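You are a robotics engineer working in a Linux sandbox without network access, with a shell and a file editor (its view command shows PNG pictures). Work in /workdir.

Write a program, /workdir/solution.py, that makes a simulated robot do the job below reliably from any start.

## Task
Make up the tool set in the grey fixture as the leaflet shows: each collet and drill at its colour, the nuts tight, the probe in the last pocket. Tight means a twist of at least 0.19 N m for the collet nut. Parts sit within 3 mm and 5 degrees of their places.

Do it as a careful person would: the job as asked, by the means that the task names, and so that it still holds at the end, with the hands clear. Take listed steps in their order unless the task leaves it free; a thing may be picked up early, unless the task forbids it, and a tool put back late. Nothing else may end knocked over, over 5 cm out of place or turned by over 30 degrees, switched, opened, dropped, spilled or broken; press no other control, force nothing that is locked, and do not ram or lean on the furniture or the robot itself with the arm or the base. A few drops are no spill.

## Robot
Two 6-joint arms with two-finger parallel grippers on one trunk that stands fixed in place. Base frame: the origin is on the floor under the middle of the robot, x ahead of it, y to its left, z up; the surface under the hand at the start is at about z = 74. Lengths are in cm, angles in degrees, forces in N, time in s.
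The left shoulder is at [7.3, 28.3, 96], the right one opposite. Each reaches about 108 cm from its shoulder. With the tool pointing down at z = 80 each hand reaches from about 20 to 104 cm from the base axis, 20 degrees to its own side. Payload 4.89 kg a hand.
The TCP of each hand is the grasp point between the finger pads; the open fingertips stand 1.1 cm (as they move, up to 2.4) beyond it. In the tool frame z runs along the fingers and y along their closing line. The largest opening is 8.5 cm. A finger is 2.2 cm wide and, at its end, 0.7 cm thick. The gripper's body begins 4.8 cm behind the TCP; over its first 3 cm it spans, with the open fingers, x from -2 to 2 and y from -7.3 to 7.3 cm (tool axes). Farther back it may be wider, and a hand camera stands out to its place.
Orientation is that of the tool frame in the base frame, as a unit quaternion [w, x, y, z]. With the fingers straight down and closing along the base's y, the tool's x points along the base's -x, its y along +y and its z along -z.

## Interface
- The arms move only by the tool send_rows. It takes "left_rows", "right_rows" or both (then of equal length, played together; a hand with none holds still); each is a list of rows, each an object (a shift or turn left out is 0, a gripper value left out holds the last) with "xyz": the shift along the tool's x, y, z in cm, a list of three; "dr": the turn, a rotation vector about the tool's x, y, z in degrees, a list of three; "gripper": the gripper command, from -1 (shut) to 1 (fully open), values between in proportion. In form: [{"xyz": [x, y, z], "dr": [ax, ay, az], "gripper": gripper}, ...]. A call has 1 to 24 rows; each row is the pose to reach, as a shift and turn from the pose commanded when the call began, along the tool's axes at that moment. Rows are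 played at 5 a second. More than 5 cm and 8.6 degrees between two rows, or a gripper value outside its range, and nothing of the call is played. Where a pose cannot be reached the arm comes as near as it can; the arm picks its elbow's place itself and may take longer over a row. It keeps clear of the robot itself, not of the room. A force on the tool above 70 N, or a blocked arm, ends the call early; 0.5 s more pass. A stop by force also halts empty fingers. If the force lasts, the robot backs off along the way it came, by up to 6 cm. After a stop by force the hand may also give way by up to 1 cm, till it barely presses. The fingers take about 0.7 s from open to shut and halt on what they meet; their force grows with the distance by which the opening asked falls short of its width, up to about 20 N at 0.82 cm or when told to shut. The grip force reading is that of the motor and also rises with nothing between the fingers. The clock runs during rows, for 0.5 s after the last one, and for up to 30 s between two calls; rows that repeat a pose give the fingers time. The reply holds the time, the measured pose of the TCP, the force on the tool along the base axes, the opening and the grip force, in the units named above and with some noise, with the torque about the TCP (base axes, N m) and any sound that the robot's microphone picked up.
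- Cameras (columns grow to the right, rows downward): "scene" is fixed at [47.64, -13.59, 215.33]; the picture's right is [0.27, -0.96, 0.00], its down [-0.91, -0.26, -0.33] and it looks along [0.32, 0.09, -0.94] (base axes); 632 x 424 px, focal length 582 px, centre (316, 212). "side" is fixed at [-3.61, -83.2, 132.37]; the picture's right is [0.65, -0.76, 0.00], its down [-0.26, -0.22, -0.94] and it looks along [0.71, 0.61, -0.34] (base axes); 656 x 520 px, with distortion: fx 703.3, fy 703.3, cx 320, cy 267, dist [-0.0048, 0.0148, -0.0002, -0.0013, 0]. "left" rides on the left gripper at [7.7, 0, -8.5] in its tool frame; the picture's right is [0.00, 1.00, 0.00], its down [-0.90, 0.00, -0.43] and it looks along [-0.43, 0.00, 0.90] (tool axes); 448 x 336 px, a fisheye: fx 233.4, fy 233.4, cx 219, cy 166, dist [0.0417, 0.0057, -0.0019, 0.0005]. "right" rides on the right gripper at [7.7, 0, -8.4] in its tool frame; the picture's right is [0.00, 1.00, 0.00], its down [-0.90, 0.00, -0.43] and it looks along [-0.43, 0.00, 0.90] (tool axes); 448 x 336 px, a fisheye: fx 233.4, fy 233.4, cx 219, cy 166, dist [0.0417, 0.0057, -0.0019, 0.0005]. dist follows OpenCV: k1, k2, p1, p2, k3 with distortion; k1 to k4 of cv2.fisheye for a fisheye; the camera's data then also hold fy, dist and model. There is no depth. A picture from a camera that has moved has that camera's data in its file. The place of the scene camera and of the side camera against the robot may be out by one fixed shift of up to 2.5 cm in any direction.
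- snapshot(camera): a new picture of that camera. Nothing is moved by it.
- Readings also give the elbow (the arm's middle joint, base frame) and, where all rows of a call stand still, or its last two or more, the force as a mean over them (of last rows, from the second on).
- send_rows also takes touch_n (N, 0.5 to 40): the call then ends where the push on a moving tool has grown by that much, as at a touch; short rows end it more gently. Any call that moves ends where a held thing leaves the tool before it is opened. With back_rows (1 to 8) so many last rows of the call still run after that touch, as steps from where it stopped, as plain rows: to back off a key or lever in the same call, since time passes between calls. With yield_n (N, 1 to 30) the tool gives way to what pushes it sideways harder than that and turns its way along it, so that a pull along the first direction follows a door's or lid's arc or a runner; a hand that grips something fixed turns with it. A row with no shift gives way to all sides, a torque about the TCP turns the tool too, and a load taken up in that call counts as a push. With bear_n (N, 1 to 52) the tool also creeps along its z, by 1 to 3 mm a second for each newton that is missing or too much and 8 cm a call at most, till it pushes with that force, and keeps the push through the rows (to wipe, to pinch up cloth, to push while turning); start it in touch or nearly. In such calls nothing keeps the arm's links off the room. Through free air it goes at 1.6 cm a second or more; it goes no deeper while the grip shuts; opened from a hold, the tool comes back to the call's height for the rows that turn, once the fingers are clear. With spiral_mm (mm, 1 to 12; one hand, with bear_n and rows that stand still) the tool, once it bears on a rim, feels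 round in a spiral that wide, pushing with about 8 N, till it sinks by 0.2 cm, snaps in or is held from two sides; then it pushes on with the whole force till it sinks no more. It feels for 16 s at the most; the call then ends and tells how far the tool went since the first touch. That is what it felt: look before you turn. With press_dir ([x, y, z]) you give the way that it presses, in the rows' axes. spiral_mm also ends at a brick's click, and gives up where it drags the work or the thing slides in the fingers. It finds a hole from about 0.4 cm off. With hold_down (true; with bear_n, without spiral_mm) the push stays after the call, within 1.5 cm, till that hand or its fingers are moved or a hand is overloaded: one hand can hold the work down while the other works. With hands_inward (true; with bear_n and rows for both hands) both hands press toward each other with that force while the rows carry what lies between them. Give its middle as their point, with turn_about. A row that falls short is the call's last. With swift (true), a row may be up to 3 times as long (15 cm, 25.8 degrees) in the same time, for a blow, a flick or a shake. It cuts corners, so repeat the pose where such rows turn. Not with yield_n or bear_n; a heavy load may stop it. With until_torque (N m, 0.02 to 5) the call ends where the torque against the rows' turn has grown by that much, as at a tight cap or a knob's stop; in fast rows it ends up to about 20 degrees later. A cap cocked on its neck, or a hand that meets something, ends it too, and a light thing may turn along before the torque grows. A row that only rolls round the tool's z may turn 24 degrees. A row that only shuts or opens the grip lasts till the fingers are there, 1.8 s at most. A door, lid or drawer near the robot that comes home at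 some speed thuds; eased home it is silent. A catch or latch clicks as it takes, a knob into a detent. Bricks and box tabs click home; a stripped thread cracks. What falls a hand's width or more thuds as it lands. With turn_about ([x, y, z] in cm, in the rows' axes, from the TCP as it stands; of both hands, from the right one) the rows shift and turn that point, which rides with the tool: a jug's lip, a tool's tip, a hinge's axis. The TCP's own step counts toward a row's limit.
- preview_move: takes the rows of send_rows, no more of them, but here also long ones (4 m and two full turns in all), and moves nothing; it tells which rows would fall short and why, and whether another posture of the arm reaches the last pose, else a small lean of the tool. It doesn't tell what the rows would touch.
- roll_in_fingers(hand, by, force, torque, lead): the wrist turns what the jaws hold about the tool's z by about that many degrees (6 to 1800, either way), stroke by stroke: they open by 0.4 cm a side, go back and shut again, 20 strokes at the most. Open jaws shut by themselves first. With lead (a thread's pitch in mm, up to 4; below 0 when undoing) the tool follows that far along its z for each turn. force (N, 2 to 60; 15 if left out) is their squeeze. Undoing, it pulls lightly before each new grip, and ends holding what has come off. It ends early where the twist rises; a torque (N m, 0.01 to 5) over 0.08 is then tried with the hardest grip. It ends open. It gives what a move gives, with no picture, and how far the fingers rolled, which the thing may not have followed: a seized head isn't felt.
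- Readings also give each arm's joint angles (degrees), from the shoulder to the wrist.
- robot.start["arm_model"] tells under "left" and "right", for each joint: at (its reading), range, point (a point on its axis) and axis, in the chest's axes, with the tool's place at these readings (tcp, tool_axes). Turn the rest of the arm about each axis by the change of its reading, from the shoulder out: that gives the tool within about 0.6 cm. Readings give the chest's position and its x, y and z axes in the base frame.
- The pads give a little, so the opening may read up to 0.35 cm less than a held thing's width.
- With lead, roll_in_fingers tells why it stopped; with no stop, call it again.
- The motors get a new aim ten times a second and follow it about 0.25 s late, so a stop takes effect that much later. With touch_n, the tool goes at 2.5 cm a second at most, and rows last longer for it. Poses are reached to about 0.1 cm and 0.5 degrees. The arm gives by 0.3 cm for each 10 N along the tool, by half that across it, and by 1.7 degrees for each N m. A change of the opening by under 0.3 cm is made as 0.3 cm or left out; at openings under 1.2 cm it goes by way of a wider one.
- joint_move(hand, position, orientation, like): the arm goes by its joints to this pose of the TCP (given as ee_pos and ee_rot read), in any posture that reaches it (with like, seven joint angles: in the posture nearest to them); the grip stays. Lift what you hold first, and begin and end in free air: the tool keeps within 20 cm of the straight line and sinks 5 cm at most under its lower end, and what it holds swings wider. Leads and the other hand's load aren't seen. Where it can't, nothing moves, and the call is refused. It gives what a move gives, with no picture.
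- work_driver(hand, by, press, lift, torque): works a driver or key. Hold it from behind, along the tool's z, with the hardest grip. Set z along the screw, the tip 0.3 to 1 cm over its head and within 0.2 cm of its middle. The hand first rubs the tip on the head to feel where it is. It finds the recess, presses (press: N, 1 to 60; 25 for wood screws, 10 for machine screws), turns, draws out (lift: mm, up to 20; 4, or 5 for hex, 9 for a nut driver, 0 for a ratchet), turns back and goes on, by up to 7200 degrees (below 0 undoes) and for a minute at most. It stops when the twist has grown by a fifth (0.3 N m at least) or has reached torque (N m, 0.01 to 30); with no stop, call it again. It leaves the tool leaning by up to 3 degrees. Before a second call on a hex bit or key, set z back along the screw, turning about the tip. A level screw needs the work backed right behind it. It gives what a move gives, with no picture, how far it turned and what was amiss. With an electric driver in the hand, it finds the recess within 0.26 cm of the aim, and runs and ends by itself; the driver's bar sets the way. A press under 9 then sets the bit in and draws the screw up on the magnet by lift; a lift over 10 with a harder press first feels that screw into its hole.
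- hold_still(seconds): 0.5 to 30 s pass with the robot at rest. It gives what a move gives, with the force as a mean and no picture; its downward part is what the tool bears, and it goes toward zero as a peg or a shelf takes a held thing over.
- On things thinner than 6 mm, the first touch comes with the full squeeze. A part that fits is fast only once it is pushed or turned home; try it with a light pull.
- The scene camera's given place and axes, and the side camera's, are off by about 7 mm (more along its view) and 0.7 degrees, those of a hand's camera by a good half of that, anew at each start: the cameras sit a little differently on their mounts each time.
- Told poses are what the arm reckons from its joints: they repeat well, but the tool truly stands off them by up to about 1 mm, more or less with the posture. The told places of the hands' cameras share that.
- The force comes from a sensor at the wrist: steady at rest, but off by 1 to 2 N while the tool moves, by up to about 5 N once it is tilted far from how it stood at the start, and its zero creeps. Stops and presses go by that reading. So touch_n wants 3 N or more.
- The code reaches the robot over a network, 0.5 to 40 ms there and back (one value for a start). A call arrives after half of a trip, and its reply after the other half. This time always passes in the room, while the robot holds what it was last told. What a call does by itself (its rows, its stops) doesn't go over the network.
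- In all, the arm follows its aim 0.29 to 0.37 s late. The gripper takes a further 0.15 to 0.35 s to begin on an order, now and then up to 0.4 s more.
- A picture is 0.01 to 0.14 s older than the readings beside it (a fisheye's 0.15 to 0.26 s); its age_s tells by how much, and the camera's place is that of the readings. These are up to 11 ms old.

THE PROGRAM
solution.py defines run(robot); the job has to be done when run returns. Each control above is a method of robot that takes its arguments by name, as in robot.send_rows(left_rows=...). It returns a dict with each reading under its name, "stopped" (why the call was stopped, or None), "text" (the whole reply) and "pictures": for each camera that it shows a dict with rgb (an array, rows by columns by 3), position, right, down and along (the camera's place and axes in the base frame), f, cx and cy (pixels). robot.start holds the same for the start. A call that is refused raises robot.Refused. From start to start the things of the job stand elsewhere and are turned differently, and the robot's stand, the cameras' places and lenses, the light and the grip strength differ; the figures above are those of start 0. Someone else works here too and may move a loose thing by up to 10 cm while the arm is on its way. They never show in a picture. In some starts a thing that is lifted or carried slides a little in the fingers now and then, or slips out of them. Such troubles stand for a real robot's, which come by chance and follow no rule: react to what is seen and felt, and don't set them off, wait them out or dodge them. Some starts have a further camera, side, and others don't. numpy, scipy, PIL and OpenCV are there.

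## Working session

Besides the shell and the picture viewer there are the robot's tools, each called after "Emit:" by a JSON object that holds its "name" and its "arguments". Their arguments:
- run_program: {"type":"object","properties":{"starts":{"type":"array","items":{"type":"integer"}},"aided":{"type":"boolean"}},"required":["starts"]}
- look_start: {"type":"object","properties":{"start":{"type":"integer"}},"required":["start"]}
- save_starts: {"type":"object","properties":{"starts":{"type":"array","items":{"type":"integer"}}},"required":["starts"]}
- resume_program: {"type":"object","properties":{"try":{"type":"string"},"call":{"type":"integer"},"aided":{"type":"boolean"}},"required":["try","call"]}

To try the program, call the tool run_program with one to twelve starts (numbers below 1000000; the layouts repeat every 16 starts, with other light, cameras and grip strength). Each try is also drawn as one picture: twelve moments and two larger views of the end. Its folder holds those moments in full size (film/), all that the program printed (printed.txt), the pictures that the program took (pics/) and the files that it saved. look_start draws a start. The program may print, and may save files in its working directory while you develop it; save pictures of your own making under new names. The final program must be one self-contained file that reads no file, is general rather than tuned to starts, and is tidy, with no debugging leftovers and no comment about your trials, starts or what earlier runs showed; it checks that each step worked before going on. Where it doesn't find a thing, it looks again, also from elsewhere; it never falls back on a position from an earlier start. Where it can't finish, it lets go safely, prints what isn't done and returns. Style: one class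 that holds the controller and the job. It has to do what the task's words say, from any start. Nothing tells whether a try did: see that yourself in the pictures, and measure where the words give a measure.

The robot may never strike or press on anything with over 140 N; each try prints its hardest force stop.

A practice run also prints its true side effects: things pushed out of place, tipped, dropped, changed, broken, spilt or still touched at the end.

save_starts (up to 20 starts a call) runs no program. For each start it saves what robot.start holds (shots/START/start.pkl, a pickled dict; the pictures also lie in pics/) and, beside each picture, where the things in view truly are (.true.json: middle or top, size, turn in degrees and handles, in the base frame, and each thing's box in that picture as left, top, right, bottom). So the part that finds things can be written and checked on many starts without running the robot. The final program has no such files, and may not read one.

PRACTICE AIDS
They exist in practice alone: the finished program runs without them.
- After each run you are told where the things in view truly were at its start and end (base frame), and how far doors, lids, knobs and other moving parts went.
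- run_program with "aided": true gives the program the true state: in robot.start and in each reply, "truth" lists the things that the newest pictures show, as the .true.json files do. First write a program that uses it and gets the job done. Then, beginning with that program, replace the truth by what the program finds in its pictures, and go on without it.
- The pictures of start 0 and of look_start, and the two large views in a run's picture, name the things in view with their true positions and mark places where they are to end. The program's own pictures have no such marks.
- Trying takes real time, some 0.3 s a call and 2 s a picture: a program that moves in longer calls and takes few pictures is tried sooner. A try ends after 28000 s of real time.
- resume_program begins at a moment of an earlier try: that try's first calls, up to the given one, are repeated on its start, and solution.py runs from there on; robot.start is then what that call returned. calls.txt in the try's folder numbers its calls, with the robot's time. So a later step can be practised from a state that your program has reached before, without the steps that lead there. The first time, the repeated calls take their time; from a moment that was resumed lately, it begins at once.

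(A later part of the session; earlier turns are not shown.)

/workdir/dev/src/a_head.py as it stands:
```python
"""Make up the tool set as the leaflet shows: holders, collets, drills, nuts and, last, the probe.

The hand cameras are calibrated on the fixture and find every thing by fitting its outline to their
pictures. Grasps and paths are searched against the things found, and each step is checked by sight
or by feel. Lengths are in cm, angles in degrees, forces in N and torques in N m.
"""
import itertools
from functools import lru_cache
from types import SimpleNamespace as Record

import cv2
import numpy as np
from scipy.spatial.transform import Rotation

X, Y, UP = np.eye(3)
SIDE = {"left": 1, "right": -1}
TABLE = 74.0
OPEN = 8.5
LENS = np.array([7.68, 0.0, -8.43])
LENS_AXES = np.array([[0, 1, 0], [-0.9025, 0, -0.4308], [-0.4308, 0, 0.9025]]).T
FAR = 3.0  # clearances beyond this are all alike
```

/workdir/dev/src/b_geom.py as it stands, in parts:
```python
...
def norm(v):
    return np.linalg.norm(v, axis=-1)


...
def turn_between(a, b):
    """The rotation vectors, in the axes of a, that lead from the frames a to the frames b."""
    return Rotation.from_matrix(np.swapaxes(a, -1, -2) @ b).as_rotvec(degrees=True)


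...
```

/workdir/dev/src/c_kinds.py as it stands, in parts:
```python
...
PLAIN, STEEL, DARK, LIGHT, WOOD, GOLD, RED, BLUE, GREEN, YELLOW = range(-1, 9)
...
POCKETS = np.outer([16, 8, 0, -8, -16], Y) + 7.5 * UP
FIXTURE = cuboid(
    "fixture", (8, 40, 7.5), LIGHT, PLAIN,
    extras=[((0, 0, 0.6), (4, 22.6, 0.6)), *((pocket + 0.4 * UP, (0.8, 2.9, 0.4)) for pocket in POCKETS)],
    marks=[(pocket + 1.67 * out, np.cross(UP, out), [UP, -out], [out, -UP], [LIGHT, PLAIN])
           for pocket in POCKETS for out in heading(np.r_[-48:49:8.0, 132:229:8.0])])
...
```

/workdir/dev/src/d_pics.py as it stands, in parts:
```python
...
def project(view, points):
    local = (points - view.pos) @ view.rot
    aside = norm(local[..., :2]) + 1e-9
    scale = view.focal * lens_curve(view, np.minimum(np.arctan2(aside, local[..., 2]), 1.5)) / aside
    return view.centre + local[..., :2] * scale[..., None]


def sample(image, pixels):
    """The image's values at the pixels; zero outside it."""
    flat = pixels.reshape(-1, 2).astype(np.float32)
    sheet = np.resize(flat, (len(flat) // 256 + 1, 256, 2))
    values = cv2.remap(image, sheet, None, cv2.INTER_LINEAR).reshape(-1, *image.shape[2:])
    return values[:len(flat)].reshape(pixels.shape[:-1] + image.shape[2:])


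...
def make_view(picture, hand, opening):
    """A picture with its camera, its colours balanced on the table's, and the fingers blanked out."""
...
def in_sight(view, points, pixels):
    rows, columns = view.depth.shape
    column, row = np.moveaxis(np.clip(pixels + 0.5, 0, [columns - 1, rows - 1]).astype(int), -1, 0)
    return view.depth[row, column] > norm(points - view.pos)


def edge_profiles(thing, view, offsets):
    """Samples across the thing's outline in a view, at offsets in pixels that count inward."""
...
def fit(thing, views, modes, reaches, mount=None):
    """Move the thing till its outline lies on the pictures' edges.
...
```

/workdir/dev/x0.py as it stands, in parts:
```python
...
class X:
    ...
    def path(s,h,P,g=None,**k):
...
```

View /workdir/v/a.png

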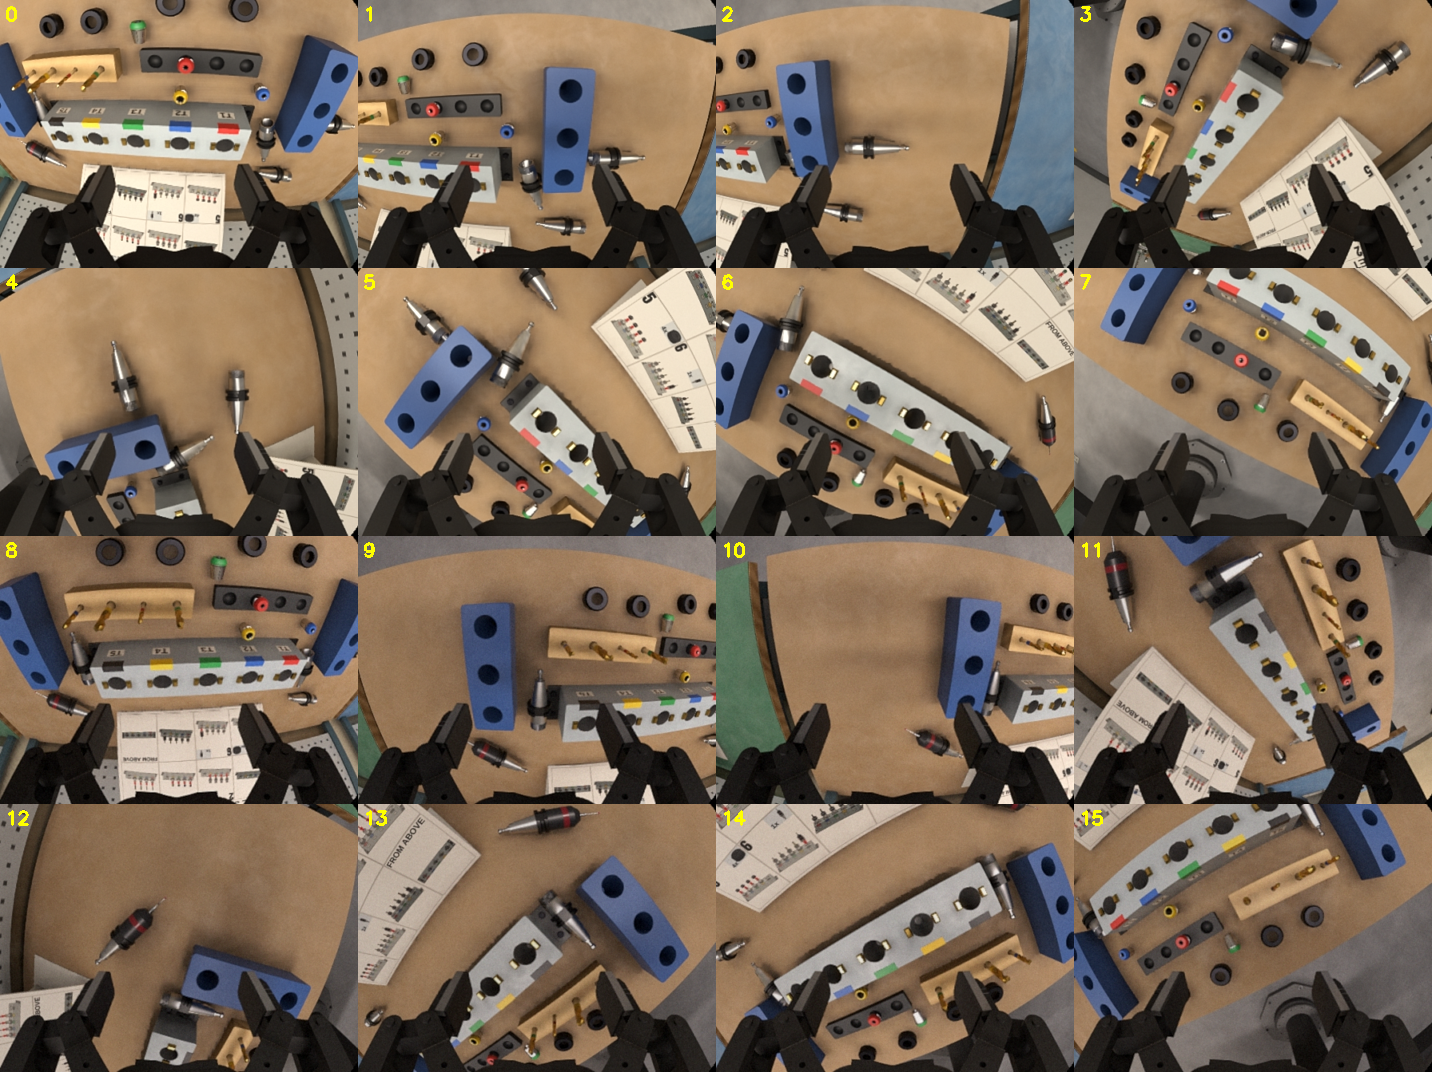

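Emit:
{"name": "run_program", "arguments": {"starts": [17,18,20,21,22,23,24,25,26,27,28,29], "aided": true}}

```text
start 17: the program ran to its end; ended at 62 s after 38 calls; force stops 0; side effects: none; picture: runs/012_start17/film.png
truly, at the start (base frame, cm): collet holder middle [81.3, 44.5, 76.2], turned 10.0 degrees; red-topped collet middle [82.5, 12.0, 76.2], turned -90.0 degrees; red-banded drill middle [84.1, -7.5, 79.0], turned -87.0 degrees; collet holder middle [75.0, 25.6, 76.2], turned -67.0 degrees; blue-topped collet middle [86.8, 22.5, 75.7], turned 151.0 degrees; blue-banded drill middle [84.6, -17.5, 79.2], turned -87.0 degrees; collet holder middle [96.2, 27.7, 76.1], turned -112.0 degrees; green-topped collet middle [74.4, 0.2, 75.7], turned 112.0 degrees; green-banded drill middle [83.8, -2.5, 79.5], turned -87.0 degrees; collet holder middle [83.0, -42.1, 76.2], turned -20.0 degrees; yellow-topped collet middle [76.6, 6.2, 75.7], turned -112.0 degrees; yellow-banded drill middle [84.4, -12.5, 79.7], turned -87.0 degrees; setting probe middle [101.8, -39.3, 76.1], turned -116.0 degrees; collet nut middle [71.4, 16.8, 75.1], turned 173.0 degrees; collet nut middle [70.5, 5.7, 75.1], turned -84.0 degrees; collet nut middle [71.2, -6.2, 75.1], turned -94.0 degrees
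truly, at the end (base frame, cm): collet holder middle [81.3, 44.5, 76.2], turned 10.0 degrees; red-topped collet middle [82.5, 12.0, 76.2], turned -90.0 degrees; red-banded drill middle [84.1, -7.5, 79.0], turned -87.0 degrees; collet holder middle [75.0, 25.6, 76.2], turned -67.0 degrees; blue-topped collet middle [86.8, 22.5, 75.7], turned 151.0 degrees; blue-banded drill middle [84.6, -17.5, 79.2], turned -87.0 degrees; collet holder middle [96.2, 27.7, 76.1], turned -112.0 degrees; green-topped collet middle [74.4, 0.2, 75.7], turned 112.0 degrees; green-banded drill middle [83.8, -2.5, 79.5], turned -87.0 degrees; collet holder middle [83.0, -42.1, 76.2], turned -20.0 degrees; yellow-topped collet middle [76.6, 6.2, 75.7], turned -112.0 degrees; yellow-banded drill middle [84.4, -12.5, 79.7], turned -87.0 degrees; setting probe middle [101.8, -39.3, 76.1], turned -116.0 degrees; collet nut middle [71.4, 16.8, 75.1], turned 173.0 degrees; collet nut middle [70.5, 5.7, 75.1], turned -84.0 degrees; collet nut middle [71.2, -6.2, 75.1], turned -94.0 degrees

start 18: the program ran to its end; ended at 60 s after 38 calls; force stops 0; side effects: none; picture: runs/012_start18/film.png
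truly, at the start (base frame, cm): collet holder middle [83.3, 35.0, 76.2], turned 154.0 degrees; red-topped collet middle [82.8, -0.8, 75.7], turned 139.0 degrees; red-banded drill middle [79.7, -20.8, 79.0], turned -100.0 degrees; collet holder middle [63.4, 22.5, 76.2], turned -117.0 degrees; blue-topped collet middle [79.1, 17.5, 75.7], turned 76.0 degrees; blue-banded drill middle [77.9, -30.6, 79.2], turned -100.0 degrees; collet holder middle [90.4, 17.1, 76.2], turned 162.0 degrees; green-topped collet middle [79.0, -8.7, 75.7], turned 107.0 degrees; green-banded drill middle [80.6, -15.9, 79.5], turned -100.0 degrees; collet holder middle [78.2, -52.0, 76.2], turned 44.0 degrees; yellow-topped collet middle [84.3, 4.6, 75.7], turned 152.0 degrees; yellow-banded drill middle [78.8, -25.7, 79.7], turned -100.0 degrees; setting probe middle [96.5, -41.2, 76.1], turned -93.0 degrees; collet nut middle [68.2, 3.5, 75.1], turned 6.0 degrees; collet nut middle [66.9, -4.6, 75.1], turned -46.0 degrees; collet nut middle [70.1, -14.3, 75.1], turned -71.0 degrees
truly, at the end (base frame, cm): collet holder middle [83.3, 35.0, 76.2], turned 154.0 degrees; red-topped collet middle [82.8, -0.8, 75.7], turned 139.0 degrees; red-banded drill middle [79.7, -20.8, 79.0], turned -100.0 degrees; collet holder middle [63.4, 22.5, 76.2], turned -117.0 degrees; blue-topped collet middle [79.1, 17.5, 75.7], turned 76.0 degrees; blue-banded drill middle [77.9, -30.6, 79.2], turned -100.0 degrees; collet holder middle [90.4, 17.1, 76.2], turned 162.0 degrees; green-topped collet middle [79.0, -8.7, 75.7], turned 107.0 degrees; green-banded drill middle [80.6, -15.9, 79.5], turned -100.0 degrees; collet holder middle [78.2, -52.0, 76.2], turned 44.0 degrees; yellow-topped collet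 middle [84.3, 4.6, 75.7], turned 152.0 degrees; yellow-banded drill middle [78.8, -25.7, 79.7], turned -100.0 degrees; setting probe middle [96.5, -41.2, 76.1], turned -93.0 degrees; collet nut middle [68.2, 3.5, 75.1], turned 6.0 degrees; collet nut middle [66.9, -4.6, 75.1], turned -46.0 degrees; collet nut middle [70.1, -14.3, 75.1], turned -71.0 degrees

start 20: the program ran to its end; ended at 61 s after 38 calls; force stops 0; side effects: none; picture: runs/012_start20/film.png
truly, at the start (base frame, cm): collet holder middle [101.3, 21.0, 76.2], turned 83.0 degrees; red-topped collet middle [81.3, 10.5, 76.2], turned -84.0 degrees; red-banded drill middle [82.3, -10.7, 79.0], turned -89.0 degrees; collet holder middle [85.0, 39.1, 80.6], turned -179.0 degrees; blue-topped collet middle [79.2, 29.3, 75.7], turned -129.0 degrees; blue-banded drill middle [82.4, -20.7, 79.2], turned -89.0 degrees; collet holder middle [87.3, 51.2, 76.2], turned 72.0 degrees; green-topped collet middle [84.8, 0.6, 75.7], turned 177.0 degrees; green-banded drill middle [82.2, -5.7, 79.5], turned -89.0 degrees; collet holder middle [82.8, -42.2, 76.2], turned 0.0 degrees; yellow-topped collet middle [80.8, 15.4, 76.2], turned -84.0 degrees; yellow-banded drill middle [82.3, -15.7, 79.7], turned -89.0 degrees; setting probe middle [95.3, -24.2, 76.2], turned 86.0 degrees; collet nut middle [72.7, 19.7, 75.1], turned -68.0 degrees; collet nut middle [73.1, 8.5, 75.1], turned -139.0 degrees; collet nut middle [69.5, -1.6, 75.1], turned -17.0 degrees
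truly, at the end (base frame, cm): collet holder middle [101.3, 21.0, 76.2], turned 83.0 degrees; red-topped collet middle [81.3, 10.5, 76.2], turned -84.0 degrees; red-banded drill middle [82.3, -10.7, 79.0], turned -89.0 degrees; collet holder middle [85.0, 39.1, 80.6], turned -179.0 degrees; blue-topped collet middle [79.2, 29.3, 75.7], turned -129.0 degrees; blue-banded drill middle [82.4, -20.7, 79.2], turned -89.0 degrees; collet holder middle [87.3, 51.2, 76.2], turned 72.0 degrees; green-topped collet middle [84.8, 0.6, 75.7], turned 177.0 degrees; green-banded drill middle [82.2, -5.7, 79.5], turned -89.0 degrees; collet holder middle [82.8, -42.2, 76.2], turned 0.0 degrees; yellow-topped collet middle [80.8, 15.4, 76.2], turned -84.0 degrees; yellow-banded drill middle [82.3, -15.7, 79.7], turned -89.0 degrees; setting probe middle [95.3, -24.2, 76.2], turned 86.0 degrees; collet nut middle [72.7, 19.7, 75.1], turned -68.0 degrees; collet nut middle [73.1, 8.5, 75.1], turned -139.0 degrees; collet nut middle [69.5, -1.6, 75.1], turned -17.0 degrees

start 21: the program ran to its end; ended at 61 s after 38 calls; force stops 0; side effects: none; picture: runs/012_start21/film.png
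truly, at the start (base frame, cm): collet holder middle [64.8, 28.9, 76.2], turned -73.0 degrees; red-topped collet middle [82.0, 13.0, 75.7], turned 36.0 degrees; red-banded drill middle [78.1, -9.1, 79.0], turned -91.0 degrees; collet holder middle [84.8, 42.6, 76.2], turned -20.0 degrees; blue-topped collet middle [83.8, 27.6, 75.7], turned -83.0 degrees; blue-banded drill middle [77.8, -19.1, 79.2], turned -91.0 degrees; collet holder middle [68.7, 44.6, 76.2], turned 148.0 degrees; green-topped collet middle [77.2, 1.5, 75.1], turned -7.0 degrees; green-banded drill middle [78.2, -4.1, 79.5], turned -91.0 degrees; collet holder middle [75.7, -44.8, 76.2], turned -177.0 degrees; yellow-topped collet middle [71.7, 22.8, 75.7], turned -3.0 degrees; yellow-banded drill middle [78.0, -14.1, 79.7], turned -91.0 degrees; setting probe middle [103.7, -32.7, 76.1], turned 52.0 degrees; collet nut middle [70.1, 12.3, 75.1], turned -112.0 degrees; collet nut middle [66.4, 4.5, 75.1], turned -39.0 degrees; collet nut middle [66.7, -3.0, 75.1], turned -70.0 degrees
truly, at the end (base frame, cm): collet holder middle [64.8, 28.9, 76.2], turned -73.0 degrees; red-topped collet middle [82.0, 13.0, 75.7], turned 36.0 degrees; red-banded drill middle [78.1, -9.1, 79.0], turned -91.0 degrees; collet holder middle [84.8, 42.6, 76.2], turned -20.0 degrees; blue-topped collet middle [83.8, 27.6, 75.7], turned -83.0 degrees; blue-banded drill middle [77.8, -19.1, 79.2], turned -91.0 degrees; collet holder middle [68.7, 44.6, 76.2], turned 148.0 degrees; green-topped collet middle [77.2, 1.5, 75.1], turned -7.0 degrees; green-banded drill middle [78.2, -4.1, 79.5], turned -91.0 degrees; collet holder middle [75.7, -44.8, 76.2], turned -177.0 degrees; yellow-topped collet middle [71.7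, 22.8, 75.7], turned -3.0 degrees; yellow-banded drill middle [78.0, -14.1, 79.7], turned -91.0 degrees; setting probe middle [103.7, -32.7, 76.1], turned 52.0 degrees; collet nut middle [70.1, 12.3, 75.1], turned -112.0 degrees; collet nut middle [66.4, 4.5, 75.1], turned -39.0 degrees; collet nut middle [66.7, -3.0, 75.1], turned -70.0 degrees

start 22: the program ran to its end; ended at 61 s after 38 calls; force stops 0; side effects: none; picture: runs/012_start22/film.png
truly, at the start (base frame, cm): collet holder middle [69.4, 41.5, 76.2], turned 61.0 degrees; red-topped collet middle [80.9, 3.6, 75.7], turned 12.0 degrees; red-banded drill middle [77.8, -14.2, 79.0], turned -102.0 degrees; collet holder middle [101.8, 39.1, 76.2], turned -26.0 degrees; blue-topped collet middle [81.8, 17.5, 75.7], turned 104.0 degrees; blue-banded drill middle [75.7, -24.0, 79.2], turned -102.0 degrees; collet holder middle [82.4, 38.1, 76.0], turned 177.0 degrees; green-topped collet middle [75.2, 3.6, 76.2], turned -92.0 degrees; green-banded drill middle [78.9, -9.3, 79.5], turned -102.0 degrees; collet holder middle [71.1, -44.5, 76.2], turned 36.0 degrees; yellow-topped collet middle [70.9, 14.0, 75.1], turned -71.0 degrees; yellow-banded drill middle [76.8, -19.1, 79.7], turned -102.0 degrees; setting probe middle [95.8, -28.1, 76.2], turned 61.0 degrees; collet nut middle [66.3, 11.7, 75.1], turned -23.0 degrees; collet nut middle [66.2, 3.4, 75.1], turned 111.0 degrees; collet nut middle [65.5, -6.7, 75.1], turned 43.0 degrees
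truly, at the end (base frame, cm): collet holder middle [69.4, 41.5, 76.2], turned 61.0 degrees; red-topped collet middle [80.9, 3.6, 75.7], turned 12.0 degrees; red-banded drill middle [77.8, -14.2, 79.0], turned -102.0 degrees; collet holder middle [101.8, 39.1, 76.2], turned -26.0 degrees; blue-topped collet middle [81.8, 17.5, 75.7], turned 104.0 degrees; blue-banded drill middle [75.7, -24.0, 79.2], turned -102.0 degrees; collet holder middle [82.4, 38.1, 76.0], turned 177.0 degrees; green-topped collet middle [75.2, 3.6, 76.2], turned -92.0 degrees; green-banded drill middle [78.9, -9.3, 79.5], turned -102.0 degrees; collet holder middle [71.1, -44.5, 76.2], turned 36.0 degrees; yellow-topped collet middle [70.9, 14.0, 75.1], turned -71.0 degrees; yellow-banded drill middle [76.8, -19.1, 79.7], turned -102.0 degrees; setting probe middle [95.8, -28.1, 76.2], turned 61.0 degrees; collet nut middle [66.3, 11.7, 75.1], turned -23.0 degrees; collet nut middle [66.2, 3.4, 75.1], turned 111.0 degrees; collet nut middle [65.5, -6.7, 75.1], turned 43.0 degrees

start 23: the program ran to its end; ended at 62 s after 38 calls; force stops 0; side effects: none; picture: runs/012_start23/film.png
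truly, at the start (base frame, cm): collet holder middle [91.5, 17.7, 76.2], turned -19.0 degrees; red-topped collet middle [84.2, 7.1, 75.7], turned 120.0 degrees; red-banded drill middle [78.5, -18.8, 79.0], turned -90.0 degrees; collet holder middle [71.3, 18.4, 76.2], turned -26.0 degrees; blue-topped collet middle [81.4, 13.2, 75.7], turned 13.0 degrees; blue-banded drill middle [78.5, -28.8, 79.2], turned -90.0 degrees; collet holder middle [94.9, 32.0, 76.2], turned -58.0 degrees; green-topped collet middle [83.5, -5.3, 75.7], turned -70.0 degrees; green-banded drill middle [78.5, -13.8, 79.5], turned -90.0 degrees; collet holder middle [100.4, -37.9, 76.1], turned 137.0 degrees; yellow-topped collet middle [72.7, 9.0, 75.7], turned 152.0 degrees; yellow-banded drill middle [78.5, -23.9, 79.7], turned -90.0 degrees; setting probe middle [90.9, -32.0, 76.2], turned 89.0 degrees; collet nut middle [66.5, 9.1, 75.1], turned -62.0 degrees; collet nut middle [69.1, -4.7, 75.1], turned -46.0 degrees; collet nut middle [68.8, -12.8, 75.1], turned -90.0 degrees
truly, at the end (base frame, cm): collet holder middle [91.5, 17.7, 76.2], turned -19.0 degrees; red-topped collet middle [84.2, 7.1, 75.7], turned 120.0 degrees; red-banded drill middle [78.5, -18.8, 79.0], turned -90.0 degrees; collet holder middle [71.3, 18.4, 76.2], turned -26.0 degrees; blue-topped collet middle [81.4, 13.2, 75.7], turned 13.0 degrees; blue-banded drill middle [78.5, -28.8, 79.2], turned -90.0 degrees; collet holder middle [94.9, 32.0, 76.2], turned -58.0 degrees; green-topped collet middle [83.5, -5.3, 75.7], turned -70.0 degrees; green-banded drill middle [78.5, -13.8, 79.5], turned -90.0 degrees; collet holder middle [100.4, -37.9, 76.1], turned 137.0 degrees; yellow-topped collet middle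 [72.7, 9.0, 75.7], turned 152.0 degrees; yellow-banded drill middle [78.5, -23.9, 79.7], turned -90.0 degrees; setting probe middle [90.9, -32.0, 76.2], turned 89.0 degrees; collet nut middle [66.5, 9.1, 75.1], turned -62.0 degrees; collet nut middle [69.1, -4.7, 75.1], turned -46.0 degrees; collet nut middle [68.8, -12.8, 75.1], turned -90.0 degrees

start 24: the program ran to its end; ended at 60 s after 38 calls; force stops 0; side effects: none; picture: runs/012_start24/film.png
truly, at the start (base frame, cm): collet holder middle [77.4, 34.1, 80.5], turned 154.0 degrees; red-topped collet middle [75.2, -4.0, 75.7], turned 130.0 degrees; red-banded drill middle [77.4, -15.1, 79.0], turned -99.0 degrees; collet holder middle [65.2, 30.8, 76.2], turned -81.0 degrees; blue-topped collet middle [84.1, 22.2, 75.7], turned 71.0 degrees; blue-banded drill middle [75.9, -25.0, 79.2], turned -99.0 degrees; collet holder middle [100.3, 26.3, 76.2], turned -77.0 degrees; green-topped collet middle [82.5, 0.5, 75.7], turned -175.0 degrees; green-banded drill middle [78.1, -10.1, 79.5], turned -99.0 degrees; collet holder middle [98.5, -34.3, 76.2], turned -49.0 degrees; yellow-topped collet middle [79.0, 22.3, 75.7], turned 150.0 degrees; yellow-banded drill middle [76.6, -20.0, 79.7], turned -99.0 degrees; setting probe middle [80.6, -33.1, 83.9], turned -73.0 degrees; collet nut middle [63.8, 10.8, 75.1], turned -162.0 degrees; collet nut middle [66.3, 2.8, 75.1], turned 63.0 degrees; collet nut middle [68.5, -4.9, 75.1], turned 120.0 degrees
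truly, at the end (base frame, cm): collet holder middle [77.4, 34.1, 80.5], turned 154.0 degrees; red-topped collet middle [75.2, -4.0, 75.7], turned 130.0 degrees; red-banded drill middle [77.4, -15.1, 79.0], turned -99.0 degrees; collet holder middle [65.2, 30.8, 76.2], turned -81.0 degrees; blue-topped collet middle [84.1, 22.2, 75.7], turned 71.0 degrees; blue-banded drill middle [75.9, -25.0, 79.2], turned -99.0 degrees; collet holder middle [100.3, 26.3, 76.2], turned -77.0 degrees; green-topped collet middle [82.5, 0.5, 75.7], turned -175.0 degrees; green-banded drill middle [78.1, -10.1, 79.5], turned -99.0 degrees; collet holder middle [98.5, -34.3, 76.2], turned -49.0 degrees; yellow-topped collet middle [79.0, 22.3, 75.7], turned 150.0 degrees; yellow-banded drill middle [76.6, -20.0, 79.7], turned -99.0 degrees; setting probe middle [80.6, -33.1, 83.9], turned -73.0 degrees; collet nut middle [63.8, 10.8, 75.1], turned -162.0 degrees; collet nut middle [66.3, 2.8, 75.1], turned 63.0 degrees; collet nut middle [68.5, -4.9, 75.1], turned 120.0 degrees

start 25: the program ran to its end; ended at 61 s after 38 calls; force stops 0; side effects: none; picture: runs/012_start25/film.png
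truly, at the start (base frame, cm): collet holder middle [67.9, 15.6, 76.2], turned -103.0 degrees; red-topped collet middle [82.6, 2.6, 75.7], turned 173.0 degrees; red-banded drill middle [76.1, -15.0, 79.0], turned -88.0 degrees; collet holder middle [72.4, 37.0, 76.2], turned 9.0 degrees; blue-topped collet middle [82.7, 8.7, 75.7], turned 65.0 degrees; blue-banded drill middle [76.4, -25.0, 79.2], turned -88.0 degrees; collet holder middle [101.5, 26.0, 76.2], turned 169.0 degrees; green-topped collet middle [82.8, -4.8, 75.7], turned -164.0 degrees; green-banded drill middle [75.9, -10.0, 79.5], turned -88.0 degrees; collet holder middle [99.4, -36.3, 76.2], turned -31.0 degrees; yellow-topped collet middle [76.1, 9.2, 76.2], turned -84.0 degrees; yellow-banded drill middle [76.2, -20.0, 79.7], turned -88.0 degrees; setting probe middle [90.9, -49.6, 76.1], turned -161.0 degrees; collet nut middle [64.4, 2.4, 75.1], turned -85.0 degrees; collet nut middle [69.0, -3.5, 75.1], turned -90.0 degrees; collet nut middle [68.4, -12.5, 75.1], turned 64.0 degrees
truly, at the end (base frame, cm): collet holder middle [67.9, 15.6, 76.2], turned -103.0 degrees; red-topped collet middle [82.6, 2.6, 75.7], turned 173.0 degrees; red-banded drill middle [76.1, -15.0, 79.0], turned -88.0 degrees; collet holder middle [72.4, 37.0, 76.2], turned 9.0 degrees; blue-topped collet middle [82.7, 8.7, 75.7], turned 65.0 degrees; blue-banded drill middle [76.4, -25.0, 79.2], turned -88.0 degrees; collet holder middle [101.5, 26.0, 76.2], turned 169.0 degrees; green-topped collet middle [82.8, -4.8, 75.7], turned -164.0 degrees; green-banded drill middle [75.9, -10.0, 79.5], turned -88.0 degrees; collet holder middle [99.4, -36.3, 76.2], turned -31.0 degrees; yellow-topped collet middle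 [76.1, 9.2, 76.2], turned -84.0 degrees; yellow-banded drill middle [76.2, -20.0, 79.7], turned -88.0 degrees; setting probe middle [90.9, -49.6, 76.1], turned -161.0 degrees; collet nut middle [64.4, 2.4, 75.1], turned -85.0 degrees; collet nut middle [69.0, -3.5, 75.1], turned -90.0 degrees; collet nut middle [68.4, -12.5, 75.1], turned 64.0 degrees

start 26: the program ran to its end; ended at 62 s after 38 calls; force stops 0; side effects: none; picture: runs/012_start26/film.png
truly, at the start (base frame, cm): collet holder middle [62.4, 20.6, 76.2], turned -176.0 degrees; red-topped collet middle [84.4, 4.4, 75.7], turned 37.0 degrees; red-banded drill middle [79.7, -12.5, 79.0], turned -102.0 degrees; collet holder middle [89.0, 21.6, 76.2], turned 23.0 degrees; blue-topped collet middle [73.9, 12.2, 75.7], turned 20.0 degrees; blue-banded drill middle [77.6, -22.3, 79.2], turned -102.0 degrees; collet holder middle [87.4, 37.4, 76.2], turned 156.0 degrees; green-topped collet middle [77.5, 2.0, 76.2], turned -90.0 degrees; green-banded drill middle [80.8, -7.7, 79.5], turned -102.0 degrees; collet holder middle [79.9, -44.5, 76.2], turned 157.0 degrees; yellow-topped collet middle [82.5, 9.1, 75.7], turned -173.0 degrees; yellow-banded drill middle [78.7, -17.4, 79.7], turned -102.0 degrees; setting probe middle [101.6, -37.0, 76.1], turned 61.0 degrees; collet nut middle [65.8, 9.4, 75.1], turned -92.0 degrees; collet nut middle [69.5, 2.2, 75.1], turned 47.0 degrees; collet nut middle [67.7, -8.7, 75.1], turned 170.0 degrees
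truly, at the end (base frame, cm): collet holder middle [62.4, 20.6, 76.2], turned -176.0 degrees; red-topped collet middle [84.4, 4.4, 75.7], turned 37.0 degrees; red-banded drill middle [79.7, -12.5, 79.0], turned -102.0 degrees; collet holder middle [89.0, 21.6, 76.2], turned 23.0 degrees; blue-topped collet middle [73.9, 12.2, 75.7], turned 20.0 degrees; blue-banded drill middle [77.6, -22.3, 79.2], turned -102.0 degrees; collet holder middle [87.4, 37.4, 76.2], turned 156.0 degrees; green-topped collet middle [77.5, 2.0, 76.2], turned -90.0 degrees; green-banded drill middle [80.8, -7.7, 79.5], turned -102.0 degrees; collet holder middle [79.9, -44.5, 76.2], turned 157.0 degrees; yellow-topped collet middle [82.5, 9.1, 75.7], turned -173.0 degrees; yellow-banded drill middle [78.7, -17.4, 79.7], turned -102.0 degrees; setting probe middle [101.6, -37.0, 76.1], turned 61.0 degrees; collet nut middle [65.8, 9.4, 75.1], turned -92.0 degrees; collet nut middle [69.5, 2.2, 75.1], turned 47.0 degrees; collet nut middle [67.7, -8.7, 75.1], turned 170.0 degrees

start 27: the program ran to its end; ended at 61 s after 38 calls; force stops 0; side effects: none; picture: runs/012_start27/film.png
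truly, at the start (base frame, cm): collet holder middle [99.2, 37.9, 76.2], turned -46.0 degrees; red-topped collet middle [76.1, -4.2, 75.7], turned 29.0 degrees; red-banded drill middle [76.6, -16.6, 79.0], turned -86.0 degrees; collet holder middle [66.9, 31.4, 76.2], turned -138.0 degrees; blue-topped collet middle [70.3, 12.1, 75.7], turned -144.0 degrees; blue-banded drill middle [77.2, -26.6, 79.2], turned -86.0 degrees; collet holder middle [85.1, 40.0, 76.2], turned 176.0 degrees; green-topped collet middle [83.0, 4.4, 75.7], turned 154.0 degrees; green-banded drill middle [76.3, -11.6, 79.5], turned -86.0 degrees; collet holder middle [81.4, -45.3, 76.2], turned -59.0 degrees; yellow-topped collet middle [81.7, 17.3, 75.7], turned 8.0 degrees; yellow-banded drill middle [76.9, -21.6, 79.7], turned -86.0 degrees; setting probe middle [91.1, -27.3, 76.1], turned -2.0 degrees; collet nut middle [66.7, 19.2, 75.1], turned -155.0 degrees; collet nut middle [67.0, 1.8, 75.1], turned -90.0 degrees; collet nut middle [68.8, -8.4, 75.1], turned 177.0 degrees
truly, at the end (base frame, cm): collet holder middle [99.2, 37.9, 76.2], turned -46.0 degrees; red-topped collet middle [76.1, -4.2, 75.7], turned 29.0 degrees; red-banded drill middle [76.6, -16.6, 79.0], turned -86.0 degrees; collet holder middle [66.9, 31.4, 76.2], turned -138.0 degrees; blue-topped collet middle [70.3, 12.1, 75.7], turned -144.0 degrees; blue-banded drill middle [77.2, -26.6, 79.2], turned -86.0 degrees; collet holder middle [85.1, 40.0, 76.2], turned 176.0 degrees; green-topped collet middle [83.0, 4.4, 75.7], turned 154.0 degrees; green-banded drill middle [76.3, -11.6, 79.5], turned -86.0 degrees; collet holder middle [81.4, -45.3, 76.2], turned -59.0 degrees; yellow-topped collet middle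 [81.7, 17.3, 75.7], turned 8.0 degrees; yellow-banded drill middle [76.9, -21.6, 79.7], turned -86.0 degrees; setting probe middle [91.1, -27.3, 76.1], turned -2.0 degrees; collet nut middle [66.7, 19.2, 75.1], turned -155.0 degrees; collet nut middle [67.0, 1.8, 75.1], turned -90.0 degrees; collet nut middle [68.8, -8.4, 75.1], turned 177.0 degrees

start 28: the program ran to its end; ended at 61 s after 38 calls; force stops 0; side effects: none; picture: runs/012_start28/film.png
truly, at the start (base frame, cm): collet holder middle [84.4, 39.6, 76.2], turned -34.0 degrees; red-topped collet middle [66.3, 0.6, 75.7], turned 31.0 degrees; red-banded drill middle [77.5, -13.0, 79.0], turned -90.0 degrees; collet holder middle [101.6, 31.2, 76.2], turned 53.0 degrees; blue-topped collet middle [83.9, 21.9, 75.7], turned 136.0 degrees; blue-banded drill middle [77.5, -23.0, 79.2], turned -90.0 degrees; collet holder middle [65.1, 27.3, 76.2], turned -149.0 degrees; green-topped collet middle [83.1, 1.5, 75.7], turned 91.0 degrees; green-banded drill middle [77.5, -8.0, 79.5], turned -90.0 degrees; collet holder middle [68.0, -44.2, 76.2], turned 174.0 degrees; yellow-topped collet middle [77.5, 12.0, 76.2], turned -90.0 degrees; yellow-banded drill middle [77.5, -18.0, 79.7], turned -90.0 degrees; setting probe middle [89.9, -27.9, 76.1], turned -11.0 degrees; collet nut middle [70.0, 14.1, 75.1], turned -116.0 degrees; collet nut middle [66.2, 6.7, 75.1], turned -150.0 degrees; collet nut middle [68.9, -9.2, 75.1], turned 10.0 degrees
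truly, at the end (base frame, cm): collet holder middle [84.4, 39.6, 76.2], turned -34.0 degrees; red-topped collet middle [66.3, 0.6, 75.7], turned 31.0 degrees; red-banded drill middle [77.5, -13.0, 79.0], turned -90.0 degrees; collet holder middle [101.6, 31.2, 76.2], turned 53.0 degrees; blue-topped collet middle [83.9, 21.9, 75.7], turned 136.0 degrees; blue-banded drill middle [77.5, -23.0, 79.2], turned -90.0 degrees; collet holder middle [65.1, 27.3, 76.2], turned -149.0 degrees; green-topped collet middle [83.1, 1.5, 75.7], turned 91.0 degrees; green-banded drill middle [77.5, -8.0, 79.5], turned -90.0 degrees; collet holder middle [68.0, -44.2, 76.2], turned 174.0 degrees; yellow-topped collet middle [77.5, 12.0, 76.2], turned -90.0 degrees; yellow-banded drill middle [77.5, -18.0, 79.7], turned -90.0 degrees; setting probe middle [89.9, -27.9, 76.1], turned -11.0 degrees; collet nut middle [70.0, 14.1, 75.1], turned -116.0 degrees; collet nut middle [66.2, 6.7, 75.1], turned -150.0 degrees; collet nut middle [68.9, -9.2, 75.1], turned 10.0 degrees

start 29: the program ran to its end; ended at 62 s after 38 calls; force stops 0; side effects: none; picture: runs/012_start29/film.png
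truly, at the start (base frame, cm): collet holder middle [67.1, 38.4, 76.2], turned -69.0 degrees; red-topped collet middle [77.2, 18.5, 76.2], turned -89.0 degrees; red-banded drill middle [76.6, -4.8, 79.0], turned -97.0 degrees; collet holder middle [101.6, 23.6, 76.0], turned 81.0 degrees; blue-topped collet middle [70.7, 29.7, 75.7], turned -110.0 degrees; blue-banded drill middle [75.4, -14.7, 79.2], turned -97.0 degrees; collet holder middle [96.5, 45.1, 76.2], turned 105.0 degrees; green-topped collet middle [77.3, 13.5, 76.2], turned -89.0 degrees; green-banded drill middle [77.1, 0.2, 79.5], turned -97.0 degrees; collet holder middle [82.6, -37.9, 76.2], turned -127.0 degrees; yellow-topped collet middle [82.5, 19.4, 75.7], turned -3.0 degrees; yellow-banded drill middle [76.0, -9.7, 79.7], turned -97.0 degrees; setting probe middle [99.8, -27.9, 76.1], turned -117.0 degrees; collet nut middle [67.0, 23.0, 75.1], turned 80.0 degrees; collet nut middle [68.7, 13.8, 75.1], turned 67.0 degrees; collet nut middle [68.1, -1.2, 75.1], turned -56.0 degrees
truly, at the end (base frame, cm): collet holder middle [67.1, 38.4, 76.2], turned -69.0 degrees; red-topped collet middle [77.2, 18.5, 76.2], turned -89.0 degrees; red-banded drill middle [76.6, -4.8, 79.0], turned -97.0 degrees; collet holder middle [101.6, 23.6, 76.0], turned 81.0 degrees; blue-topped collet middle [70.7, 29.7, 75.7], turned -110.0 degrees; blue-banded drill middle [75.4, -14.7, 79.2], turned -97.0 degrees; collet holder middle [96.5, 45.1, 76.2], turned 105.0 degrees; green-topped collet middle [77.3, 13.5, 76.2], turned -89.0 degrees; green-banded drill middle [77.1, 0.2, 79.5], turned -97.0 degrees; collet holder middle [82.6, -37.9, 76.2], turned -127.0 degrees; yellow-topped collet middle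 [82.5, 19.4, 75.7], turned -3.0 degrees; yellow-banded drill middle [76.0, -9.7, 79.7], turned -97.0 degrees; setting probe middle [99.8, -27.9, 76.1], turned -117.0 degrees; collet nut middle [67.0, 23.0, 75.1], turned 80.0 degrees; collet nut middle [68.7, 13.8, 75.1], turned 67.0 degrees; collet nut middle [68.1, -1.2, 75.1], turned -56.0 degrees
```

Emit:
{"name": "run_program", "arguments": {"starts": [30,31], "aided": true}}

```text
start 30: the program ran to its end; ended at 59 s after 38 calls; force stops 0; side effects: none; picture: runs/013_start30/film.png
truly, at the start (base frame, cm): collet holder middle [99.9, 14.7, 76.2], turned -26.0 degrees; red-topped collet middle [72.7, -8.3, 75.7], turned -2.0 degrees; red-banded drill middle [80.2, -27.3, 79.0], turned -86.0 degrees; collet holder middle [74.8, 33.3, 76.2], turned -55.0 degrees; blue-topped collet middle [72.5, 9.4, 75.7], turned 129.0 degrees; blue-banded drill middle [80.9, -37.2, 79.2], turned -86.0 degrees; collet holder middle [67.0, 22.0, 76.2], turned -97.0 degrees; green-topped collet middle [80.1, -12.7, 75.7], turned 167.0 degrees; green-banded drill middle [79.9, -22.3, 79.5], turned -86.0 degrees; collet holder middle [81.8, -55.4, 76.2], turned 148.0 degrees; yellow-topped collet middle [82.4, -1.1, 75.7], turned 134.0 degrees; yellow-banded drill middle [80.6, -32.2, 79.7], turned -86.0 degrees; setting probe middle [102.8, -46.7, 76.1], turned 40.0 degrees; collet nut middle [65.8, 1.9, 75.1], turned -122.0 degrees; collet nut middle [67.5, -9.6, 75.1], turned 179.0 degrees; collet nut middle [70.0, -18.0, 75.1], turned -128.0 degrees
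truly, at the end (base frame, cm): collet holder middle [99.9, 14.7, 76.2], turned -26.0 degrees; red-topped collet middle [72.7, -8.3, 75.7], turned -2.0 degrees; red-banded drill middle [80.2, -27.3, 79.0], turned -86.0 degrees; collet holder middle [74.8, 33.3, 76.2], turned -55.0 degrees; blue-topped collet middle [72.5, 9.4, 75.7], turned 129.0 degrees; blue-banded drill middle [80.9, -37.2, 79.2], turned -86.0 degrees; collet holder middle [67.0, 22.0, 76.2], turned -97.0 degrees; green-topped collet middle [80.1, -12.7, 75.7], turned 167.0 degrees; green-banded drill middle [79.9, -22.3, 79.5], turned -86.0 degrees; collet holder middle [81.8, -55.4, 76.2], turned 148.0 degrees; yellow-topped collet middle [82.4, -1.1, 75.7], turned 134.0 degrees; yellow-banded drill middle [80.6, -32.2, 79.7], turned -86.0 degrees; setting probe middle [102.8, -46.7, 76.1], turned 40.0 degrees; collet nut middle [65.8, 1.9, 75.1], turned -122.0 degrees; collet nut middle [67.5, -9.6, 75.1], turned 179.0 degrees; collet nut middle [70.0, -18.0, 75.1], turned -128.0 degrees

start 31: the program ran to its end; ended at 63 s after 38 calls; force stops 0; side effects: none; picture: runs/013_start31/film.png
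truly, at the start (base frame, cm): collet holder middle [68.1, 35.0, 76.2], turned -132.0 degrees; red-topped collet middle [77.2, 19.9, 75.7], turned 173.0 degrees; red-banded drill middle [82.2, -1.2, 79.0], turned -84.0 degrees; collet holder middle [84.7, 50.9, 76.2], turned 1.0 degrees; blue-topped collet middle [87.5, 30.4, 75.7], turned -117.0 degrees; blue-banded drill middle [83.3, -11.2, 79.2], turned -84.0 degrees; collet holder middle [77.9, 49.4, 80.2], turned -104.0 degrees; green-topped collet middle [87.9, 9.6, 75.7], turned -162.0 degrees; green-banded drill middle [81.7, 3.7, 79.5], turned -84.0 degrees; collet holder middle [73.8, -21.5, 76.2], turned -127.0 degrees; yellow-topped collet middle [88.3, 17.8, 75.7], turned 31.0 degrees; yellow-banded drill middle [82.7, -6.2, 79.7], turned -84.0 degrees; setting probe middle [103.8, -24.8, 76.1], turned -125.0 degrees; collet nut middle [71.2, 21.1, 75.1], turned -108.0 degrees; collet nut middle [71.5, 11.7, 75.1], turned 103.0 degrees; collet nut middle [73.7, 3.4, 75.1], turned 67.0 degrees
truly, at the end (base frame, cm): collet holder middle [68.1, 35.0, 76.2], turned -132.0 degrees; red-topped collet middle [77.2, 19.9, 75.7], turned 173.0 degrees; red-banded drill middle [82.2, -1.2, 79.0], turned -84.0 degrees; collet holder middle [84.7, 50.9, 76.2], turned 1.0 degrees; blue-topped collet middle [87.5, 30.4, 75.7], turned -117.0 degrees; blue-banded drill middle [83.3, -11.2, 79.2], turned -84.0 degrees; collet holder middle [77.9, 49.4, 80.2], turned -104.0 degrees; green-topped collet middle [87.9, 9.6, 75.7], turned -162.0 degrees; green-banded drill middle [81.7, 3.7, 79.5], turned -84.0 degrees; collet holder middle [73.8, -21.5, 76.2], turned -127.0 degrees; yellow-topped collet middle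 [88.3, 17.8, 75.7], turned 31.0 degrees; yellow-banded drill middle [82.7, -6.2, 79.7], turned -84.0 degrees; setting probe middle [103.8, -24.8, 76.1], turned -125.0 degrees; collet nut middle [71.2, 21.1, 75.1], turned -108.0 degrees; collet nut middle [71.5, 11.7, 75.1], turned 103.0 degrees; collet nut middle [73.7, 3.4, 75.1], turned 67.0 degrees
```

```bash
cd /workdir; cat >> dev/src/d_pics.py <<'E'

def agreement(thing, views):
    """For each material of the thing, how well the views show its outline (0 to 1), and from how many points."""
    sums, counts = np.zeros((2, YELLOW + 1))
    for view in views:
        _, _, material, values = edge_profiles(thing, view, np.array([-2.2, -1.2, 1.2, 2.2]))
        inside, outside = values[:, 2:].mean(1), values[:, :2].mean(1)
        np.add.at(sums, material, np.clip((inside - outside) / 0.35, -0.5, 1) * np.clip(inside / 0.4, 0, 1))
        np.add.at(counts, material, 1)
    return sums / np.maximum(counts, 1), counts


PITCH = 0.25  # of the maps that look straight down on the table


def level_map(views, corner, shape, height, materials):
    """What the views show on a level plane: a map for each material, and how well each place was seen."""
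    rows, columns = np.indices(shape)
    points = np.dstack([corner[0] + PITCH * rows, corner[1] + PITCH * columns, np.full(shape, height)]).astype(np.float32)
    total, seen = np.zeros((len(materials), *shape), np.float32), np.zeros(shape, np.float32)
    for view in views:
        pixels, reach = project(view, points), norm(points - view.pos)
        weight = in_sight(view, points, pixels) * ((view.pos[2] - height) / reach * 30 / reach) ** 2
        total += weight * np.array([sample(view.maps[material], pixels) for material in materials])
        seen += weight
    return dict(zip(materials, total / (seen + 0.02))), seen
E
cat > dev/off.py <<'E'
import sys,pickle,glob,numpy as np,cv2,time,types,os
sys.path.insert(0,'/workdir')
np.set_printoptions(linewidth=220,suppress=True,precision=2)
def build(parts):
    src=''.join(open(f'/workdir/dev/src/{p}').read() for p in parts)
    open('/tmp/built.py','w').write(src)
    m=types.ModuleType('S'); exec(compile(src,'/tmp/built.py','exec'),m.__dict__); return m
def survey(s):
    return pickle.load(open(glob.glob(f'/workdir/runs/01[123]_start{16+s}/log.pkl')[0],'rb'))
def truth(log):
    T={}
    for l in log:
        for t in l.get('truth') or []: T[t['name'],tuple(t['centre'])]=t
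    return list(T.values())
E
cat > /tmp/t.py <<'E'
import sys; sys.path.insert(0,'dev')
from off import *
S=build(['a_head.py','b_geom.py','c_kinds.py','d_pics.py']); globals().update(vars(S))
out={}
for s in range(16):
    D=survey(s); t0=time.time()
    V=[make_view(l['pic'],l['cam'],8.5) for l in D['log'] if l['cam'] in SIDE]
    F=D['F']; corner=F[:2]-[14,32]
    m,seen=level_map(V,corner,(112,256),81.5,[LIGHT])
    loc=np.dstack(np.meshgrid(np.arange(-6,6.01,.25),np.arange(-22,22.01,.25),indexing='ij'))
    shape=(np.abs(loc)<[4,20]).all(-1)&(norm(loc[:,:,None]-POCKETS[:,:2]).min(-1)>1.7)
    r=cv2.matchTemplate(m[LIGHT],shape.astype('f4'),cv2.TM_CCOEFF_NORMED); i,j=np.unravel_index(r.argmax(),r.shape)
    p=np.r_[corner+[i/4+6,j/4+22],74]; o=f'{s} {r.max():.2f}'
    for h in SIDE:
        fx=Record(kind=FIXTURE,pos=p.copy(),rot=np.eye(3)); mount=np.zeros(6); vs=[v for v in V if v.hand==h]
        fit(fx,vs,np.diag([1,1,.5,.0,.0,2.]),[1.5,1.0,.7,.5,.3,.2,.2,.2],mount)
        a,c=agreement(fx,vs)
        o+=f' | {mount} {fx.pos} {turn_between(np.eye(3),fx.rot)[2]:.2f} {a[LIGHT]:.2f}'
        out[s,h]=(mount,fx.pos,fx.rot)
    print(o,round(time.time()-t0,1))
pickle.dump(out,open('dev/cal2.pkl','wb'))
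E
python3 /tmp/t.py
```

```text
0 0.88 | [ 0.15 -0.06 -0.57 -0.08 -0.12  0.35] [89.88 -3.08 73.99] 0.04 0.88 | [ 0.04 -0.07  0.1   0.49 -0.16  0.1 ] [89.91 -3.   73.99] -0.01 0.90 0.6
1 0.85 | [ 0.16 -0.09  0.44 -0.26 -0.5  -0.01] [95.05  1.98 74.07] 0.04 0.90 | [-0.03 -0.04  0.55 -0.08 -0.15 -0.21] [94.96  1.97 74.06] -0.06 0.91 0.9
2 0.87 | [ 0.17 -0.2   0.39 -0.4  -0.22  0.  ] [90.03 -8.07 74.13] 0.01 0.89 | [ 0.16 -0.44  0.83 -0.29 -0.15  0.31] [89.99 -7.95 74.02] 0.00 0.89 0.8
3 0.86 | [-0.09 -0.31 -0.69 -0.11 -0.07 -0.23] [ 94.85 -27.92  74.16] -0.04 0.89 | [ 0.08 -0.03  0.73  0.24 -0.17  0.72] [ 94.96 -28.    73.99] -0.01 0.90 0.6
4 0.85 | [ 0.14  0.27 -0.07 -0.25  0.06  0.01] [94.93  2.12 74.17] 0.06 0.88 | [-0.06  0.13  0.5  -0.01  0.19 -0.27] [94.97  2.1  74.  ] 0.10 0.90 0.6
5 0.87 | [-0.23 -0.09  0.2  -0.22  0.06 -0.08] [89.83  2.07 74.06] -0.01 0.89 | [ 0.05 -0.07  0.47  0.27 -0.02  0.25] [89.95  1.87 74.01] -0.06 0.90 0.6
6 0.87 | [ 0.52 -0.07 -0.53  0.2   0.22  0.09] [89.99 -2.94 73.98] 0.04 0.88 | [-0.38  0.18 -0.43 -0.03  0.09 -0.1 ] [89.95 -3.02 73.95] -0.05 0.87 0.6
7 0.84 | [-0.01 -0.42  0.76  0.11  0.49 -0.08] [89.94 -8.05 74.18] -0.01 0.90 | [ 0.33  0.32 -0.54 -0.49  0.39  0.28] [90.03 -8.04 74.  ] 0.01 0.88 0.6
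8 0.85 | [-0.18  0.15 -0.58  0.6   0.02 -0.18] [90.03 -2.99 74.04] 0.00 0.82 | [-0.07 -0.05  0.15  0.37  0.04  0.1 ] [89.85 -3.   73.94] 0.03 0.83 0.6
9 0.87 | [-0.01  0.28  0.34  0.02  0.32 -0.01] [90.08 -7.96 74.11] 0.03 0.91 | [-0.13 -0.1  -0.07  0.5   0.14  0.09] [90.05 -8.04 74.13] -0.08 0.92 0.6
10 0.86 | [-0.05  0.08  0.33  0.    0.48 -0.29] [89.96 -3.09 74.21] -0.09 0.89 | [ 0.05 -0.1  -0.6  -0.11  0.04 -0.21] [90.08 -3.   73.81] -0.00 0.87 0.6
11 0.83 | [-0.05  0.32  0.62 -0.46 -0.02  0.14] [89.88 -2.99 73.89] -0.06 0.86 | [-0.02  0.25 -0.01  0.25 -0.26 -0.11] [89.99 -2.96 74.02] -0.03 0.83 0.6
12 0.86 | [-0.29  0.04  0.38  0.23  0.06  0.02] [90.06 -3.05 74.14] 0.04 0.91 | [-0.05 -0.01  0.81  0.4  -0.19 -0.46] [89.93 -2.94 73.95] 0.06 0.90 0.6
13 0.87 | [-0.14  0.07 -0.83  0.13  0.1   0.02] [90.    7.11 74.05] 0.03 0.88 | [ 0.3  -0.01  0.5   0.32 -0.27  0.15] [89.98  6.96 74.08] -0.04 0.90 0.6
14 0.87 | [-0.02  0.09 -0.04  0.49 -0.11 -0.32] [ 90.01 -13.03  74.1 ] -0.03 0.90 | [ 0.05 -0.19  0.53  0.36  0.13 -0.2 ] [ 89.94 -13.01  74.02] -0.02 0.89 0.6
15 0.84 | [ 0.15 -0.3   0.49  0.12  0.59 -0.04] [95.09  6.99 74.08] 0.03 0.90 | [ 0.27 -0.07  0.94  0.06 -0.06 -0.01] [94.9   7.   74.25] -0.02 0.92 0.6
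```

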